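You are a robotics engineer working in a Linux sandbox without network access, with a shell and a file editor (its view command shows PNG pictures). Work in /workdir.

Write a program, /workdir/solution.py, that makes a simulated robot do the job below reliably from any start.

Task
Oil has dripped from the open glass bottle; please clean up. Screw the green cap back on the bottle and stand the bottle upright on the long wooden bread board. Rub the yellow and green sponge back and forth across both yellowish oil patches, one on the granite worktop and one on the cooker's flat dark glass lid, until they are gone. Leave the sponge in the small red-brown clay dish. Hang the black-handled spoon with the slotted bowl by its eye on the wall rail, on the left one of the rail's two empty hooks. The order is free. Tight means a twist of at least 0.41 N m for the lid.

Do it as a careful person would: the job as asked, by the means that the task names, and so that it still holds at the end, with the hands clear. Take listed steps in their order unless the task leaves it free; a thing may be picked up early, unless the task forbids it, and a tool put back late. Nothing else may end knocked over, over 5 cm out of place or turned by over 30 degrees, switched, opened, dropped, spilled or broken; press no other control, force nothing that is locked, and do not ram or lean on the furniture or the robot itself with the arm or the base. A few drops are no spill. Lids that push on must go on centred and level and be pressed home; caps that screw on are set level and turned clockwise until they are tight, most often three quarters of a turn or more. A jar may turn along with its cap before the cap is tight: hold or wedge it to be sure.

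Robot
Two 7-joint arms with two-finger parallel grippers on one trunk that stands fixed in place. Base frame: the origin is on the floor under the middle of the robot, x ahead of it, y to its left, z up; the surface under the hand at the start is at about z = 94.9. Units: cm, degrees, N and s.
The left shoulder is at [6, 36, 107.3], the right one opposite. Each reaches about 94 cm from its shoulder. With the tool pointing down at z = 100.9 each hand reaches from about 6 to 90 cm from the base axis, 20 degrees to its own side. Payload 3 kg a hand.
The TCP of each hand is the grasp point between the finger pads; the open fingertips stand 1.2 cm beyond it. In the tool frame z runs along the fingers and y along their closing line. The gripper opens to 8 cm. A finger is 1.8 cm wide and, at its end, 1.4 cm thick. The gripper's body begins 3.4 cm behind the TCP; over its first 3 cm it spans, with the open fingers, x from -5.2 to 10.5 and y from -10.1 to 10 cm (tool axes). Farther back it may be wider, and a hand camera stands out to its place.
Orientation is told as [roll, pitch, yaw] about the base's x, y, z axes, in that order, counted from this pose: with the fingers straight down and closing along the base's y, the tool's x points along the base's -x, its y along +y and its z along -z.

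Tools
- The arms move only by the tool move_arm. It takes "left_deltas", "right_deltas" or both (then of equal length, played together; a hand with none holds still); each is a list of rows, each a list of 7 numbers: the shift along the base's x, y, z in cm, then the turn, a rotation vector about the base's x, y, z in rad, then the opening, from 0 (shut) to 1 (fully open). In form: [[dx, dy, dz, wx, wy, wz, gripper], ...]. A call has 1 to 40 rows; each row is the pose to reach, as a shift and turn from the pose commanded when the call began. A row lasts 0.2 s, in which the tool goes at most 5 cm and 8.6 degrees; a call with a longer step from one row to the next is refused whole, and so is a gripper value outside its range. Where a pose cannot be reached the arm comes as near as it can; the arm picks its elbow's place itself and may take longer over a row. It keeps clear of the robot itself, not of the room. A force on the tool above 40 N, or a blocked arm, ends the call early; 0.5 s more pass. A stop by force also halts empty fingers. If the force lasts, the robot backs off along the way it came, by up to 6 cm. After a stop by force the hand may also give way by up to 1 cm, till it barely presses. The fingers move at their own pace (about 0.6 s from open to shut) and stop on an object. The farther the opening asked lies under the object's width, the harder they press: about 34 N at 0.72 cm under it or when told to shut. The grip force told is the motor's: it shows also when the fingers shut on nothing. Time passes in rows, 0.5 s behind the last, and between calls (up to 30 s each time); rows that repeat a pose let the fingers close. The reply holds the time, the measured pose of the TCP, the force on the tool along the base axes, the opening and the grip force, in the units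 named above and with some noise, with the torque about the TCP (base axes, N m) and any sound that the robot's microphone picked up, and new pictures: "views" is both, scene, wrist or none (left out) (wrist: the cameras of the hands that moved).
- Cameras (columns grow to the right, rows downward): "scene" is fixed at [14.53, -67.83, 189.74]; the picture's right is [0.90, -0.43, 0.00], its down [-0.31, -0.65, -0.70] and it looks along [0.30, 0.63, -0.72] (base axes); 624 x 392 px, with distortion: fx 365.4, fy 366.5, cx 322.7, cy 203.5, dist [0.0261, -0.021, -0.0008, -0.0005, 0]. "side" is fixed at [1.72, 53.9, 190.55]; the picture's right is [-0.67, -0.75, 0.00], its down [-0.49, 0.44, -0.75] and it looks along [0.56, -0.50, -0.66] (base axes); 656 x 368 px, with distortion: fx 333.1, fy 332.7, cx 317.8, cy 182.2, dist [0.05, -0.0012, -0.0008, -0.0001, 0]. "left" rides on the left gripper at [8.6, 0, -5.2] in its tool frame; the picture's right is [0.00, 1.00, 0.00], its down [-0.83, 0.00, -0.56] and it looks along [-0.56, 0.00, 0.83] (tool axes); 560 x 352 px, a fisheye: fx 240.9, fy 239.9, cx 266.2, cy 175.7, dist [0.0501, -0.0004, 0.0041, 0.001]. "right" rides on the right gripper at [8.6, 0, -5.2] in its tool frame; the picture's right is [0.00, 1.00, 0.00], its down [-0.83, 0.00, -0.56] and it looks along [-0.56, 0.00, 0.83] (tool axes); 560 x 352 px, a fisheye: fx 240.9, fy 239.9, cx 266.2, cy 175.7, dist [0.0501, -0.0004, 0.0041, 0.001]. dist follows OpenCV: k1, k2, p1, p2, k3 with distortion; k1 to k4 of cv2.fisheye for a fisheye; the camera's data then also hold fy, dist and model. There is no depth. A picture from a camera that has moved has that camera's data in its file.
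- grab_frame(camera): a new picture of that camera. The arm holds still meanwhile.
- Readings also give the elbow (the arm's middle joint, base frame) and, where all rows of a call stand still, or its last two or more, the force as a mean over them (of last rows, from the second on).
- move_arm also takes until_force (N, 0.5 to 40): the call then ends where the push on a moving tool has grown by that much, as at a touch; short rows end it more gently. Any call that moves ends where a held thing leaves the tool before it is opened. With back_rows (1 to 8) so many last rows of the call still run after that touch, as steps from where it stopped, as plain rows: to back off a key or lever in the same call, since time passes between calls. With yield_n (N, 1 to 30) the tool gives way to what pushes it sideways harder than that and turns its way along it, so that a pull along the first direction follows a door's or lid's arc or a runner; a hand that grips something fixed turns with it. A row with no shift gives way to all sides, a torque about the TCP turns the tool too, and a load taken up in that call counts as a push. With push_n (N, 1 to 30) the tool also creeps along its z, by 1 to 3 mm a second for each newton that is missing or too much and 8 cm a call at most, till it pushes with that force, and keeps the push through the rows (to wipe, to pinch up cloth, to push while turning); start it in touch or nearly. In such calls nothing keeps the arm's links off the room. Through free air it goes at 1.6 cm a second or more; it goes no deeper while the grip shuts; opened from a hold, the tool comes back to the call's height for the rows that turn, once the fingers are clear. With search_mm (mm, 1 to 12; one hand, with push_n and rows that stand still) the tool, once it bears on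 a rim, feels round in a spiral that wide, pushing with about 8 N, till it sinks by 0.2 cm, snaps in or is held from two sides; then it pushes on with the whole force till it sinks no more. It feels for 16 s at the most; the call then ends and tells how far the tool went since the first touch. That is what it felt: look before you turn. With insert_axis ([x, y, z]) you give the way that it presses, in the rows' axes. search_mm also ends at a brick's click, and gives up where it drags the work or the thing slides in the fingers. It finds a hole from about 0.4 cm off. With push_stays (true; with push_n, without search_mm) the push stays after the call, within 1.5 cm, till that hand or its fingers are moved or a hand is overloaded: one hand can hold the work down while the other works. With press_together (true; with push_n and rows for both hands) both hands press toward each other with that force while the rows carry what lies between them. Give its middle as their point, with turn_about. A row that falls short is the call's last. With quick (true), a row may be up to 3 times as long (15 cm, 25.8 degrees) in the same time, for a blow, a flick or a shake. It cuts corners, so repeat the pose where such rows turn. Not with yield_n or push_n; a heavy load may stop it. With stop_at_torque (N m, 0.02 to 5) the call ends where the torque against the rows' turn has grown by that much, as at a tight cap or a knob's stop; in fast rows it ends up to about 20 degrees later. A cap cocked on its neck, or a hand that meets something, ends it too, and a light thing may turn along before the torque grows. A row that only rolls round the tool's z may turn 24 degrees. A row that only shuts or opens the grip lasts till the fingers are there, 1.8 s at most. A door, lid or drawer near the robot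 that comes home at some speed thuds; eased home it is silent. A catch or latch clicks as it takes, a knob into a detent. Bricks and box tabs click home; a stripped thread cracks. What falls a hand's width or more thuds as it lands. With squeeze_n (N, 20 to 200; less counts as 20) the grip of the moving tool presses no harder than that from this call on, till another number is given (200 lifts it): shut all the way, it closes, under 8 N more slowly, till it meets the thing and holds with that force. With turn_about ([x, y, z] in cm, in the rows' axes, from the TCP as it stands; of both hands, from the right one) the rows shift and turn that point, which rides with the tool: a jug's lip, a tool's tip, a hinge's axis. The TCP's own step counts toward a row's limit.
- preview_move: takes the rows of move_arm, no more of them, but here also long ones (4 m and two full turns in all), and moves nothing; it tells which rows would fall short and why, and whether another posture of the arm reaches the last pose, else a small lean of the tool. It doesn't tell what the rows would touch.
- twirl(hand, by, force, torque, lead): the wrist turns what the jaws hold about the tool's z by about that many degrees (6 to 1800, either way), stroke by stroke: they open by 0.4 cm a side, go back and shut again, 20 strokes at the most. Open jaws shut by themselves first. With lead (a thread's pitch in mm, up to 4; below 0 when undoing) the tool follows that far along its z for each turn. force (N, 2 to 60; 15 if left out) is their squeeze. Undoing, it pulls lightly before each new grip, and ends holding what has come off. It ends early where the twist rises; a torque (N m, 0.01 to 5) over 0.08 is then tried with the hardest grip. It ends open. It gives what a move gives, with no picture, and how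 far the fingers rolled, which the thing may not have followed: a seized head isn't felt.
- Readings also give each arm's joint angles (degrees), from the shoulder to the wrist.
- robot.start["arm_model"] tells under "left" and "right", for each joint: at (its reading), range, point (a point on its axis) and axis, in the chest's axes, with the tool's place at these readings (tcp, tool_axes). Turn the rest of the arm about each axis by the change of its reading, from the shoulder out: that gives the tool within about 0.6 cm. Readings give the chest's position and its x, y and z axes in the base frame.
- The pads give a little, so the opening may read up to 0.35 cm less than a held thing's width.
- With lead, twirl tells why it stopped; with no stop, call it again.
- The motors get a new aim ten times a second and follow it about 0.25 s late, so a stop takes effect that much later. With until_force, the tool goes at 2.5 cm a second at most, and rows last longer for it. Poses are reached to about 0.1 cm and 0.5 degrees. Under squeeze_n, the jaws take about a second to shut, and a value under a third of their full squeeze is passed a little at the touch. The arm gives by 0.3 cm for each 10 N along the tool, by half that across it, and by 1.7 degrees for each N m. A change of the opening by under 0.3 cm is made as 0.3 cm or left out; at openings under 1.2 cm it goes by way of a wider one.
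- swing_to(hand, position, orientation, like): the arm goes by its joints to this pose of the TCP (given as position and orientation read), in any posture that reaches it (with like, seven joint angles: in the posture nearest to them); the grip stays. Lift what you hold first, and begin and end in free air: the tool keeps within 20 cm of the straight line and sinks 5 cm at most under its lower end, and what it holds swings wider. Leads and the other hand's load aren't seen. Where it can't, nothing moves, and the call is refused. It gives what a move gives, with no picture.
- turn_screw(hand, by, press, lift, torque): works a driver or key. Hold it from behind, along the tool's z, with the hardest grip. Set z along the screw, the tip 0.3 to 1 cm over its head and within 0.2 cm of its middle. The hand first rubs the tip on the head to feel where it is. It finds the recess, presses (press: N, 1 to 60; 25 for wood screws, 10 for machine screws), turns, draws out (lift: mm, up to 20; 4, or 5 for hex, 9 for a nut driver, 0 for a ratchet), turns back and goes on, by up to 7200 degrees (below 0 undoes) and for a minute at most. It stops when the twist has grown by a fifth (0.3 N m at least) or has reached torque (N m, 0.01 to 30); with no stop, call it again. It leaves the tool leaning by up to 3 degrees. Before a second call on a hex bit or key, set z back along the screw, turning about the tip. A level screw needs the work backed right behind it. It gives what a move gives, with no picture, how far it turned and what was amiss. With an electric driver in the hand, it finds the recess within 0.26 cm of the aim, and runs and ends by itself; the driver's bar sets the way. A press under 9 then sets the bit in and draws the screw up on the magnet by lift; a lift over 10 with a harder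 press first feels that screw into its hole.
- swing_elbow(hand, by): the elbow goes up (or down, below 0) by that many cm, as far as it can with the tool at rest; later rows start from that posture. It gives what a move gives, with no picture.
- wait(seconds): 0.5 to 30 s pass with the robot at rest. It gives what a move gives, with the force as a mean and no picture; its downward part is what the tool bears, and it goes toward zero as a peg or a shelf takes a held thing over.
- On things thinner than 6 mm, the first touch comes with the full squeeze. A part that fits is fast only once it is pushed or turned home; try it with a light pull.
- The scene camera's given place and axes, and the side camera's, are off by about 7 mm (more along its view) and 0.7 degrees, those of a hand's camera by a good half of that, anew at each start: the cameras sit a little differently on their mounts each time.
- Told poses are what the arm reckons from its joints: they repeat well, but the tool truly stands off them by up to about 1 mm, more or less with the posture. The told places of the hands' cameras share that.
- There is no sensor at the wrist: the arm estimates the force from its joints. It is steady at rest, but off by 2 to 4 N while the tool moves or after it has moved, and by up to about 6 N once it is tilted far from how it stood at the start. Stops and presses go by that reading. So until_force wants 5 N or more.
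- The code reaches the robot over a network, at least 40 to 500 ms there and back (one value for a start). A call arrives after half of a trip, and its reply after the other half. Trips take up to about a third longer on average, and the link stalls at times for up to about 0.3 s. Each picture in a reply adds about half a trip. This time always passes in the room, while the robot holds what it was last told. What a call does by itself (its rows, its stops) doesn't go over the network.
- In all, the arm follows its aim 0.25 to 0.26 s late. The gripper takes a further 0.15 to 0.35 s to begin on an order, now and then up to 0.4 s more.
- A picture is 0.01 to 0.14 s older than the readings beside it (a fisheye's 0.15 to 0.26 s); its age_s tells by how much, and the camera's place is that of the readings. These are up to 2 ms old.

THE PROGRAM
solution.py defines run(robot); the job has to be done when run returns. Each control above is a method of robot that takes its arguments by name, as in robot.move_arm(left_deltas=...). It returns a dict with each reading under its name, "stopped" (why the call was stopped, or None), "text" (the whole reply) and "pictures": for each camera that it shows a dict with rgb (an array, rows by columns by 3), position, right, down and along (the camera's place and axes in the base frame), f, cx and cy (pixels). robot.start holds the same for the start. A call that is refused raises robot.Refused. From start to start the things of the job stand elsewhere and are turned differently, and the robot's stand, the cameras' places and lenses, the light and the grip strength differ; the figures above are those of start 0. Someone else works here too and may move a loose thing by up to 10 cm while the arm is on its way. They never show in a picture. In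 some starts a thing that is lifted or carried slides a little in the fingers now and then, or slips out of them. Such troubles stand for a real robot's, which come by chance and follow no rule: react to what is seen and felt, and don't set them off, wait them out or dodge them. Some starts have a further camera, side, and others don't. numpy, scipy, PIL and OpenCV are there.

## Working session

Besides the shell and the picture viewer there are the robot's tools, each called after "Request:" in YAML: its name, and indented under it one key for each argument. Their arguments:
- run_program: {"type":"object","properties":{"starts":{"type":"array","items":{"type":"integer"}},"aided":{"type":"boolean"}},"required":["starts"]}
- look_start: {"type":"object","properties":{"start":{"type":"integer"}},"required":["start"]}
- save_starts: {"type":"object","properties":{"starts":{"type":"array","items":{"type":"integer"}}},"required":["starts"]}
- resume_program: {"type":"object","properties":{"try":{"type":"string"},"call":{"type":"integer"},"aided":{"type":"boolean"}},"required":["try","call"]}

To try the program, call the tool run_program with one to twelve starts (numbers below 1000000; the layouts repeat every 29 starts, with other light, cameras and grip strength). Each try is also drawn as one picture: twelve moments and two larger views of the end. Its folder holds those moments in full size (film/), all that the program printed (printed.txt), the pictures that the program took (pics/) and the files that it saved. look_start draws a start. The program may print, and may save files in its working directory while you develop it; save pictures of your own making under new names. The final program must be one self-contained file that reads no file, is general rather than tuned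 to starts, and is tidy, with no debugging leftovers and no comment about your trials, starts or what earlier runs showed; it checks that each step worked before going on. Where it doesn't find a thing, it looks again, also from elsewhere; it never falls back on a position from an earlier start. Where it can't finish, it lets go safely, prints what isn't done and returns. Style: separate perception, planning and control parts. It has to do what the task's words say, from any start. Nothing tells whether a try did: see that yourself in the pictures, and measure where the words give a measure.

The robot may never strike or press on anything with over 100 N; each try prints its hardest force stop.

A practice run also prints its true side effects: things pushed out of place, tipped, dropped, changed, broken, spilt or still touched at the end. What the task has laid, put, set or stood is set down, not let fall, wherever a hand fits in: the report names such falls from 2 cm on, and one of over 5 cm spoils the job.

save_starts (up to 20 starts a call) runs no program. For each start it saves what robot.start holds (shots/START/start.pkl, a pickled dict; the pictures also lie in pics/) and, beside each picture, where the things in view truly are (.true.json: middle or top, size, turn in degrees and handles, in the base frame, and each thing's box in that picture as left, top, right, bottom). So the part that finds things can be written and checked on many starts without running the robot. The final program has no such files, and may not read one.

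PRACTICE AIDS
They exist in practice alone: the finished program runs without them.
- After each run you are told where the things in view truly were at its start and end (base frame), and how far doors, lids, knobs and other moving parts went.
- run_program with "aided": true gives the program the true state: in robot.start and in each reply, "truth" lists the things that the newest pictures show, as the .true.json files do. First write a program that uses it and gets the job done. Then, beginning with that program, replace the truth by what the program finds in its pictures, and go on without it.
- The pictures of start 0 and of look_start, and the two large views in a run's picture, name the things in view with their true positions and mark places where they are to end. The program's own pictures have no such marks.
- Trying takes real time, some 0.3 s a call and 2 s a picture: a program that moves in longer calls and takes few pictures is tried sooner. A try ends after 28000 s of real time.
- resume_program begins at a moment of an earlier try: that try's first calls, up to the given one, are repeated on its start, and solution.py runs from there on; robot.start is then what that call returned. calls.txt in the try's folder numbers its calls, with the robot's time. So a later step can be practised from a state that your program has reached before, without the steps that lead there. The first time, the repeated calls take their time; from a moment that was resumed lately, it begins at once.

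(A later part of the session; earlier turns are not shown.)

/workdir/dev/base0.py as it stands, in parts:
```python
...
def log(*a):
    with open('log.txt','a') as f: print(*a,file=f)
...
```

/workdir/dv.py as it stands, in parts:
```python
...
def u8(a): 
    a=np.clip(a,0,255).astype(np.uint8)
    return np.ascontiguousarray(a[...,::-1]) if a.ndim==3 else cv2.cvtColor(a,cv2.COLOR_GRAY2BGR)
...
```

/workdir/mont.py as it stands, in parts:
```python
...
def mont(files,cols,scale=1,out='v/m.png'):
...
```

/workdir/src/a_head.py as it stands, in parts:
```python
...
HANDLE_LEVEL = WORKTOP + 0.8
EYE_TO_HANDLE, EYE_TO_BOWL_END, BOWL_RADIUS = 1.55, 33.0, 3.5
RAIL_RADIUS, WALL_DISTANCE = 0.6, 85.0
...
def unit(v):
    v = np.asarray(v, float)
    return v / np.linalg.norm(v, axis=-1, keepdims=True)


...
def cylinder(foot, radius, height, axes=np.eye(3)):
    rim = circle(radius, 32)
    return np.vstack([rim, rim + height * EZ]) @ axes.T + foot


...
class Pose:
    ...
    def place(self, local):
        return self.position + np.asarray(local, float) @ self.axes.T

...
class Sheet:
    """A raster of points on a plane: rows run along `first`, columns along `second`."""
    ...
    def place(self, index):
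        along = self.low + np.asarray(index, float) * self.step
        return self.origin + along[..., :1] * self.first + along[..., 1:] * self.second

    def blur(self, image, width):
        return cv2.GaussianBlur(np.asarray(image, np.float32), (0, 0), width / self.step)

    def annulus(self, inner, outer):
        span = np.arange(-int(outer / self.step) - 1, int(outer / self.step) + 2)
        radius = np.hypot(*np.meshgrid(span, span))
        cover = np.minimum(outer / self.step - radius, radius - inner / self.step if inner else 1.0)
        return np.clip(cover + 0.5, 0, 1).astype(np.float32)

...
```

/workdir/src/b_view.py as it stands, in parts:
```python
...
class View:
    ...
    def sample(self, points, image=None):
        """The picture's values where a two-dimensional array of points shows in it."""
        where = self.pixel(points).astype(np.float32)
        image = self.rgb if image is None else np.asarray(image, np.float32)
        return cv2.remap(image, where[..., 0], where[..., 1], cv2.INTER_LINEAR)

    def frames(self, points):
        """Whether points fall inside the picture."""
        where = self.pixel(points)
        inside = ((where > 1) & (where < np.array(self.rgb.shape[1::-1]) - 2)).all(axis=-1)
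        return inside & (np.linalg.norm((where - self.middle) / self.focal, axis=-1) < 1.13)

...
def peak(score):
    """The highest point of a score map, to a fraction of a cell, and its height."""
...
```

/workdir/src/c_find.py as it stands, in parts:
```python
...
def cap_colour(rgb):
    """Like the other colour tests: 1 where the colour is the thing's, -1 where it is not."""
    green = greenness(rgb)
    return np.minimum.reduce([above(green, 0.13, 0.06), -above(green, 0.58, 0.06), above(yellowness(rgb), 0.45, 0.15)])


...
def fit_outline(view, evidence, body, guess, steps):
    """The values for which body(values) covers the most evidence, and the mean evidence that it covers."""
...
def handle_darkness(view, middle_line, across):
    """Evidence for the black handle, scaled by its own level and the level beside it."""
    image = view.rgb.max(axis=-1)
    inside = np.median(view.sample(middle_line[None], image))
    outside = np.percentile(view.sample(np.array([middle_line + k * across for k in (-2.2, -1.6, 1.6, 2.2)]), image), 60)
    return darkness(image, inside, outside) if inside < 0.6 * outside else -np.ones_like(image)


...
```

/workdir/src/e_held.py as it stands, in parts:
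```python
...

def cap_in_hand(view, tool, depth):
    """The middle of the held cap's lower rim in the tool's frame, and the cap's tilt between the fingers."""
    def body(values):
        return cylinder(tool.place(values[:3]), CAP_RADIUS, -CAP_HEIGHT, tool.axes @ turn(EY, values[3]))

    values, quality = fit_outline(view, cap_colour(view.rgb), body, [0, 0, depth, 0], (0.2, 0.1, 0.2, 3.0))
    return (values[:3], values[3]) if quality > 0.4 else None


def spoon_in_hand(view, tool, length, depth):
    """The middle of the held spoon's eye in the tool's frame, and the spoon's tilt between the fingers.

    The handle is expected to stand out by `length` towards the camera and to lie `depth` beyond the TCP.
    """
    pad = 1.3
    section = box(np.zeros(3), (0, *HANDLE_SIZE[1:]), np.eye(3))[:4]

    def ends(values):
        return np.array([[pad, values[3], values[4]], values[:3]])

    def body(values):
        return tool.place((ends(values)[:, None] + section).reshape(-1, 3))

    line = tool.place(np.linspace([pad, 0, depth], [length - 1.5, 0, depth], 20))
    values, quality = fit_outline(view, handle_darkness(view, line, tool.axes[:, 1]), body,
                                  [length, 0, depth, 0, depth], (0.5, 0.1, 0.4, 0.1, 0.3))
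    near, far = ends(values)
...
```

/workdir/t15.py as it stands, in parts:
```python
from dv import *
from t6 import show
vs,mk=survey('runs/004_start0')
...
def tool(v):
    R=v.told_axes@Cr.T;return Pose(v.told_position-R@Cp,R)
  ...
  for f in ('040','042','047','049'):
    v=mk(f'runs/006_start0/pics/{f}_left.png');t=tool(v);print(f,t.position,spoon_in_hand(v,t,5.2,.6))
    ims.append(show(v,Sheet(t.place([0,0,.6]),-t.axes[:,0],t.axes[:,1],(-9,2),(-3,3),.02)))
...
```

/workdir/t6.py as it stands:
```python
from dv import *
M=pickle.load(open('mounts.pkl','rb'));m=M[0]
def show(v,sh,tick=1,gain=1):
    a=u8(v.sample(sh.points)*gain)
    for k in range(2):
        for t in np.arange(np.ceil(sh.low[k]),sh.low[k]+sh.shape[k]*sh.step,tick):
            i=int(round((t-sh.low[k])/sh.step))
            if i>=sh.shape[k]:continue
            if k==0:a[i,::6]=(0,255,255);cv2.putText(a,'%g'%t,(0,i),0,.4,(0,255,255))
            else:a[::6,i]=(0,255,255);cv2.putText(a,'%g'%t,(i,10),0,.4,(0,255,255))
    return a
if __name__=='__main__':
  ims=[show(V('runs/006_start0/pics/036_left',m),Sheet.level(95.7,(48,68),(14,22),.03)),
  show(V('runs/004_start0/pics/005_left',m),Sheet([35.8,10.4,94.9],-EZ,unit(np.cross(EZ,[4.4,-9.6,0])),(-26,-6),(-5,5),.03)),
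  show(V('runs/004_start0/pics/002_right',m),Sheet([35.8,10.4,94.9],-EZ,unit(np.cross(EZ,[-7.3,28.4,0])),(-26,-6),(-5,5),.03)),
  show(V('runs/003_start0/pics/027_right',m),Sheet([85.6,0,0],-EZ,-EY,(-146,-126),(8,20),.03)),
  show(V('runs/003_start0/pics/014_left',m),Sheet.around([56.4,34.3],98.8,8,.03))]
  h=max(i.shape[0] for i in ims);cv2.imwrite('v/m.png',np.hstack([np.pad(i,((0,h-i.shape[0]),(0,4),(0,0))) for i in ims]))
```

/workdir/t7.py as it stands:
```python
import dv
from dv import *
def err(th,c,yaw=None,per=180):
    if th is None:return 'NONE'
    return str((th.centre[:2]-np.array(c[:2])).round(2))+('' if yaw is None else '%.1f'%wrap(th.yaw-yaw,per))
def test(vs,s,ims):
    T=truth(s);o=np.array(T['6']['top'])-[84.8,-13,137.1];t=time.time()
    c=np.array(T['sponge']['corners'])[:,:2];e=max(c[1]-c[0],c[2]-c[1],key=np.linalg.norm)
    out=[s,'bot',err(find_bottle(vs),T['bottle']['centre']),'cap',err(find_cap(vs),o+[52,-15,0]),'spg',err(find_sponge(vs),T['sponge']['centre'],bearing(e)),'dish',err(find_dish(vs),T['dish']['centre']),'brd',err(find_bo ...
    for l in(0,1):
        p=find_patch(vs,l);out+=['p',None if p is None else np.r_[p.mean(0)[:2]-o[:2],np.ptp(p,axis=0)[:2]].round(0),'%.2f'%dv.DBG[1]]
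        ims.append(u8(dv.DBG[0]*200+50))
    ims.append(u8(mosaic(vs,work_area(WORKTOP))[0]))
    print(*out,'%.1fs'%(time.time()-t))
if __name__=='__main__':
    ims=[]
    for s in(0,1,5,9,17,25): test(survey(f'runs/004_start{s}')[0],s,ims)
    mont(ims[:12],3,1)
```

View /workdir/v/m.png

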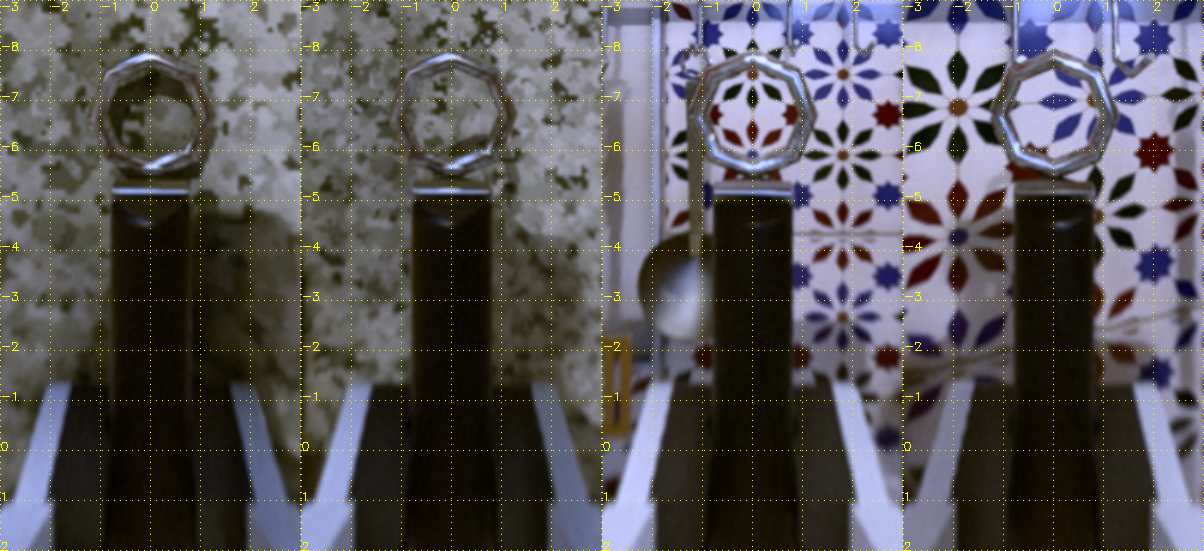

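```bash
cd /workdir && python3 - <<'EOF'
s=open('src/e_held.py').read()
a=s.index('def cap_in_hand(')
s=s[:a]+'''def cap_in_hand(view, tool, depth):
    """The middle of the held cap's lower rim in the tool's frame, if that lies `depth` beyond the TCP."""
    values, quality = fit_outline(view, cap_colour(view.rgb),
                                  lambda v: cylinder(tool.place([*v, depth]), CAP_RADIUS, -CAP_HEIGHT, tool.axes),
                                  np.zeros(2), (0.2, 0.1))
    return np.array([*values, depth]) if quality > 0.4 else None


def spoon_in_hand(view, tool, length, depth):
    """The middle of the held spoon's eye in the tool's frame, and the spoon's tilt between the fingers.

    The handle is expected to stand out by `length` towards the camera and to lie `depth` beyond the TCP.
    """
    section = box(np.zeros(3), (0, *HANDLE_SIZE[1:]), np.eye(3))[:4]

    def body(end):
        return tool.place(np.vstack([section + [1.6, end[1] / 2, depth], section + end]))

    line = tool.place(np.linspace([1.6, 0, depth], [length - 1.5, 0, depth], 20))
    end, quality = fit_outline(view, handle_darkness(view, line, tool.axes[:, 1]), body,
                               [length, 0, depth], (0.5, 0.1, 0.4))
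    along = unit(end - [0, 0, depth])
    return (end + EYE_TO_HANDLE * along, -np.degrees(np.arcsin(along[2]))) if quality > 0.4 else None


'''
open('src/e_held.py','w').write(s)
EOF
python3 t15.py | grep -v Thing; python3 t7.py | cut -c130-
```

```text
[ 8.63  0.04 -5.16]
025 [ 51.92 -15.02  96.51] [-0.06  0.05  1.6 ]
038 [ 62.94 -24.01 124.98] [-0.07  0.02  1.6 ]
041 [ 62.95 -24.01 123.49] [0.04 0.05 1.6 ]
040 [57.51 18.02 96.28] (array([ 7.33,  0.35, -1.31]), np.float64(14.584517809236674))
042 [57.48 18.03 99.28] (array([6.  , 0.04, 1.66]), np.float64(-10.071199630887723))
047 [ 67.97  -9.9  130.98] (array([ 6.21, -0.01,  1.21]), np.float64(-5.629766886774148))
049 [ 77.04 -12.95 131.06] (array([7.05, 0.07, 0.44]), np.float64(1.2804596782487807))
9.  10.] 0.97 p [ 50. -47.   6.   8.] 1.14 5.1s
-10.   6.   8.] 1.15 p [ 50. -47.   6.   9.] 1.13 4.6s
   9.  10.] 0.98 p [ 50. -47.   6.   8.] 1.38 4.5s
 -10.   6.   8.] 1.23 p [ 50. -47.   7.   8.] 1.12 5.3s
  6.   8.] 1.43 p [ 50. -47.   6.   9.] 1.15 5.1s
.   8.] 1.43 p [ 50. -47.   6.   9.] 1.05 5.0s
```

```bash
cd /workdir && python3 - <<'EOF'
s=open('src/e_held.py').read()
a=s.index('def spoon_in_hand(')
s=s[:a]+'''def eye_in_hand(view, tool, depth):
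    """The middle of the held spoon's eye in the tool's frame; it lies about `depth` beyond the TCP.

    The eye is where all edges run round one point, and its apparent size tells how far away it is.
    """
    sheet = Sheet(tool.place([0, 0, depth]), tool.axes[:, 0], tool.axes[:, 1], (1.5, 9.3), (-3.0, 3.0), 0.04)
    level = sheet.blur(np.log(view.sample(sheet.points).mean(axis=-1) + 15), 0.03)
    down, across = np.gradient(level)
    slope = (down + 1j * across) * ndimage.minimum_filter(view.frames(sheet.points), 5)
    grain = slope ** 2 / (np.abs(slope) ** 2 + 0.03 ** 2)
    scales = np.arange(0.7, 1.4, 0.02)
    rings = []
    for scale in scales:
        ring = sheet.annulus(*scale * np.array(EYE_RADII))
        rows, columns = np.indices(ring.shape) - len(ring) // 2
        kernel = ring / ring.sum() * np.exp(-2j * np.arctan2(columns, rows))
        rings.append(peak(signal.fftconvolve(grain, kernel, "same").real))
    best = np.argmax([score for _, score in rings])
    place, score = rings[best]
    eye = view.position + (sheet.place(place) - view.position) / scales[best]
    global DBG; DBG=(score,scales[best],np.array([s for _,s in rings])[::3])
    return (eye - tool.position) @ tool.axes if score > 0.3 else None


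'''
open('src/e_held.py','w').write(s)
s=open('src/a_head.py').read()
s=s.replace("EYE_TO_HANDLE, EYE_TO_BOWL_END, BOWL_RADIUS = 1.55, 33.0, 3.5","EYE_RADII, BOWL_RADIUS = (0.87, 1.25), 3.5\nHANDLE_TO_EYE, HANDLE_TO_BOWL = 7.55, 21.0  # from the handle's middle")
open('src/a_head.py','w').write(s)
EOF
sed -i 's/spoon_in_hand(v,t,5.2,.6))/eye_in_hand(v,t,.6),dv.DBG,eye_in_hand(v,t,1.6),eye_in_hand(v,t,-.4))/; s/^from dv import/import dv\nfrom dv import/' t15.py; time python3 t15.py | grep -v Thing
```

```text
[ 8.63  0.04 -5.16]
025 [ 51.92 -15.02  96.51] [-0.06  0.05  1.6 ]
038 [ 62.94 -24.01 124.98] [-0.07  0.02  1.6 ]
041 [ 62.95 -24.01 123.49] [0.04 0.05 1.6 ]
040 [57.51 18.02 96.28] [6.52 0.05 1.24] (0.5157078554555318, np.float64(0.9000000000000001), array([0.39, 0.43, 0.49, 0.52, 0.51, 0.49, 0.49, 0.45, 0.41, 0.36, 0.32, 0.29])) [6.53 0.05 1.22] [6.45 0.04 1.45]
042 [57.48 18.03 99.28] [6.59 0.01 1.1 ] (0.4211064000025915, np.float64(0.9200000000000002), array([0.36, 0.37, 0.38, 0.42, 0.42, 0.4 , 0.35, 0.3 , 0.29, 0.26, 0.23, 0.2 ])) [ 6.64 -0.01  0.99] [6.55 0.05 1.1 ]
047 [ 67.97  -9.9  130.98] [6.66 0.03 0.84] (0.5046987409698114, np.float64(0.9600000000000002), array([0.5 , 0.45, 0.48, 0.5 , 0.5 , 0.48, 0.42, 0.36, 0.31, 0.28, 0.3 , 0.28])) [6.65 0.03 0.88] [6.44 0.02 1.27]
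049 [ 77.04 -12.95 131.06] [6.69 0.04 0.72] (0.49019617958334843, np.float64(0.9800000000000002), array([0.42, 0.45, 0.47, 0.48, 0.49, 0.49, 0.45, 0.37, 0.3 , 0.29, 0.25, 0.21])) [6.71 0.04 0.67] [6.64 0.05 0.79]
real	0m3.306s
user	0m3.091s
sys	0m0.166s
```

```bash
cd /workdir && cat > t16.py <<'EOF'
from t15 import *
ims=[]
for f in ('040','042','047','049'):
    view=mk(f'runs/006_start0/pics/{f}_left.png');t=tool(view)
    sheet = Sheet(t.place([6.7, 0.04, .6]), t.axes[:, 0], t.axes[:, 1], (-2, 2), (-2.0, 2.0), 0.02)
    level = sheet.blur(np.log(view.sample(sheet.points).mean(axis=-1) + 15), 0.02)
    d,a=np.gradient(level);sl=d+1j*a
    r,c=(np.indices(level.shape)-100)*.02;ang=np.arctan2(c,r);n=(np.floor(ang/(np.pi/4))+.5)*np.pi/4;ap=np.hypot(r,c)*np.cos(ang-n)
    for eps in (.015,.06):
        g=(sl**2/(abs(sl)**2+eps**2)*np.exp(-2j*n)).real
        print(f,eps,np.array([g[(abs(ap-x)<.025)].mean() for x in np.arange(.6,1.5,.05)]))
    ims+=[u8(g*127+128),u8(view.sample(sheet.points)*1.5)]
print(' '*8,np.arange(.6,1.5,.05))
mont(ims,8,1)
EOF
python3 t16.py
```

```text
040 0.015 [ 0.01 -0.    0.03  0.26  0.58  0.65  0.41  0.49  0.45  0.5   0.53  0.55  0.52  0.33  0.18  0.13  0.17  0.14]
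040 0.06 [-0.01 -0.02  0.02  0.19  0.42  0.51  0.29  0.31  0.33  0.35  0.36  0.38  0.35  0.19  0.12  0.11  0.11  0.1 ]
042 0.015 [-0.01 -0.06 -0.02  0.15  0.4   0.61  0.33  0.38  0.44  0.45  0.5   0.44  0.49  0.17 -0.07 -0.    0.06  0.11]
042 0.06 [-0.02 -0.03 -0.03  0.06  0.26  0.43  0.22  0.24  0.31  0.31  0.34  0.31  0.33  0.09 -0.03 -0.01  0.03  0.08]
047 0.015 [ 0.02  0.3   0.39  0.28  0.55  0.63  0.47  0.6   0.59  0.6   0.62  0.56  0.48  0.25  0.01 -0.05 -0.07 -0.11]
047 0.06 [ 0.01  0.28  0.3   0.11  0.37  0.49  0.31  0.38  0.4   0.41  0.44  0.39  0.37  0.14 -0.02 -0.06 -0.08 -0.09]
049 0.015 [ 0.04  0.21  0.27  0.22  0.42  0.54  0.54  0.49  0.62  0.66  0.61  0.48  0.56  0.39  0.04 -0.07 -0.06 -0.05]
049 0.06 [ 0.02  0.15  0.23  0.12  0.26  0.4   0.38  0.31  0.42  0.47  0.41  0.35  0.43  0.26  0.   -0.05 -0.04 -0.04]
         [0.6  0.65 0.7  0.75 0.8  0.85 0.9  0.95 1.   1.05 1.1  1.15 1.2  1.25 1.3  1.35 1.4  1.45]
```

View /workdir/v/m.png

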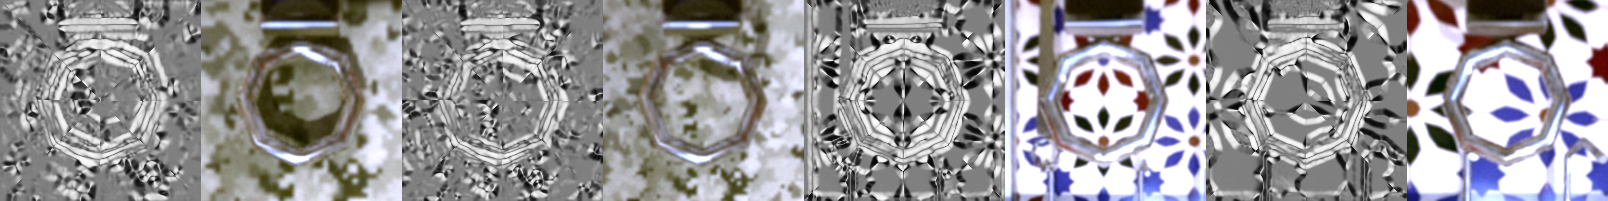

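```bash
cd /workdir && python3 - <<'EOF'
s=open('src/e_held.py').read()
a=s.index('def eye_in_hand(')
s=s[:a]+'''def eye_pattern(scale, step):
    """A filter for the edge directions on the eight-sided eye, as against those just inside and outside it."""
    span = np.arange(-int(2.2 / step), int(2.2 / step) + 1) * step / scale
    offset = span[:, None] + 1j * span
    normal = np.exp(1j * (np.floor(np.angle(offset) / (np.pi / 4)) + 0.5) * np.pi / 4)
    off_wire = np.abs((offset / normal).real - EYE_RADIUS) - EYE_WIRE / 2
    wire, beside = off_wire < 0, (off_wire >= 0) & (off_wire < 0.15)
    return (wire / wire.sum() - 0.7 * beside / beside.sum()) / normal ** 2


def eye_in_hand(view, tool, depth):
    """The middle of the held spoon's eye in the tool's frame, sought about `depth` beyond the TCP."""
    sheet = Sheet(tool.place([0, 0, depth]), tool.axes[:, 0], tool.axes[:, 1], (1.5, 9.3), (-3.0, 3.0), 0.025)
    level = sheet.blur(np.log(view.sample(sheet.points).mean(axis=-1) + 15), 0.02)
    along, across = np.gradient(level)
    slope = (along + 1j * across) * ndimage.minimum_filter(view.frames(sheet.points), 7)
    directions = slope ** 2 / (np.abs(slope) ** 2 + 0.02 ** 2)
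    place, score, scale = max(((*peak(signal.fftconvolve(directions, eye_pattern(scale, sheet.step), "same").real), scale)
                               for scale in np.arange(0.7, 1.4, 0.02)), key=lambda match: match[1])
    eye = view.position + (sheet.place(place) - view.position) / scale
    global DBG; DBG=(score,scale)
    return (eye - tool.position) @ tool.axes if score > 0.25 else None


'''
open('src/e_held.py','w').write(s)
s=open('src/a_head.py').read()
s=s.replace("EYE_RADII, BOWL_RADIUS = (0.87, 1.25), 3.5","EYE_RADIUS, EYE_WIRE, BOWL_RADIUS = 1.01, 0.46, 3.5")
open('src/a_head.py','w').write(s)
EOF
echo "  v=mk('runs/006_start0/pics/036_left.png');print(eye_in_hand(v,tool(v),.6),dv.DBG);v=mk('runs/003_start0/pics/029_right.png');print(eye_in_hand(v,tool(v),.6),dv.DBG)" >> t15.py; time python3 t15.py | grep -v Thing
```

```text
[ 8.63  0.04 -5.16]
025 [ 51.92 -15.02  96.51] [-0.06  0.05  1.6 ]
038 [ 62.94 -24.01 124.98] [-0.07  0.02  1.6 ]
041 [ 62.95 -24.01 123.49] [0.04 0.05 1.6 ]
040 [57.51 18.02 96.28] [6.72 0.04 0.6 ] (0.39800476121568223, np.float64(1.0000000000000002)) [6.73 0.04 0.57] [6.7  0.04 0.64]
042 [57.48 18.03 99.28] [6.72 0.01 0.6 ] (0.45228286005800167, np.float64(1.0000000000000002)) [6.73 0.01 0.57] [6.7  0.02 0.64]
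047 [ 67.97  -9.9  130.98] [6.76 0.02 0.49] (0.47646342922947094, np.float64(1.0200000000000002)) [6.76 0.02 0.47] [6.75 0.02 0.51]
049 [ 77.04 -12.95 131.06] [6.76 0.03 0.49] (0.4962709171709121, np.float64(1.0200000000000002)) [6.76 0.03 0.47] [6.75 0.04 0.51]
[6.85 0.2  3.07] (0.26638503291731125, np.float64(0.7))
[ 1.2  -2.21  2.83] (0.31865636362939564, np.float64(0.7))
real	0m8.074s
user	0m6.896s
sys	0m1.363s
```

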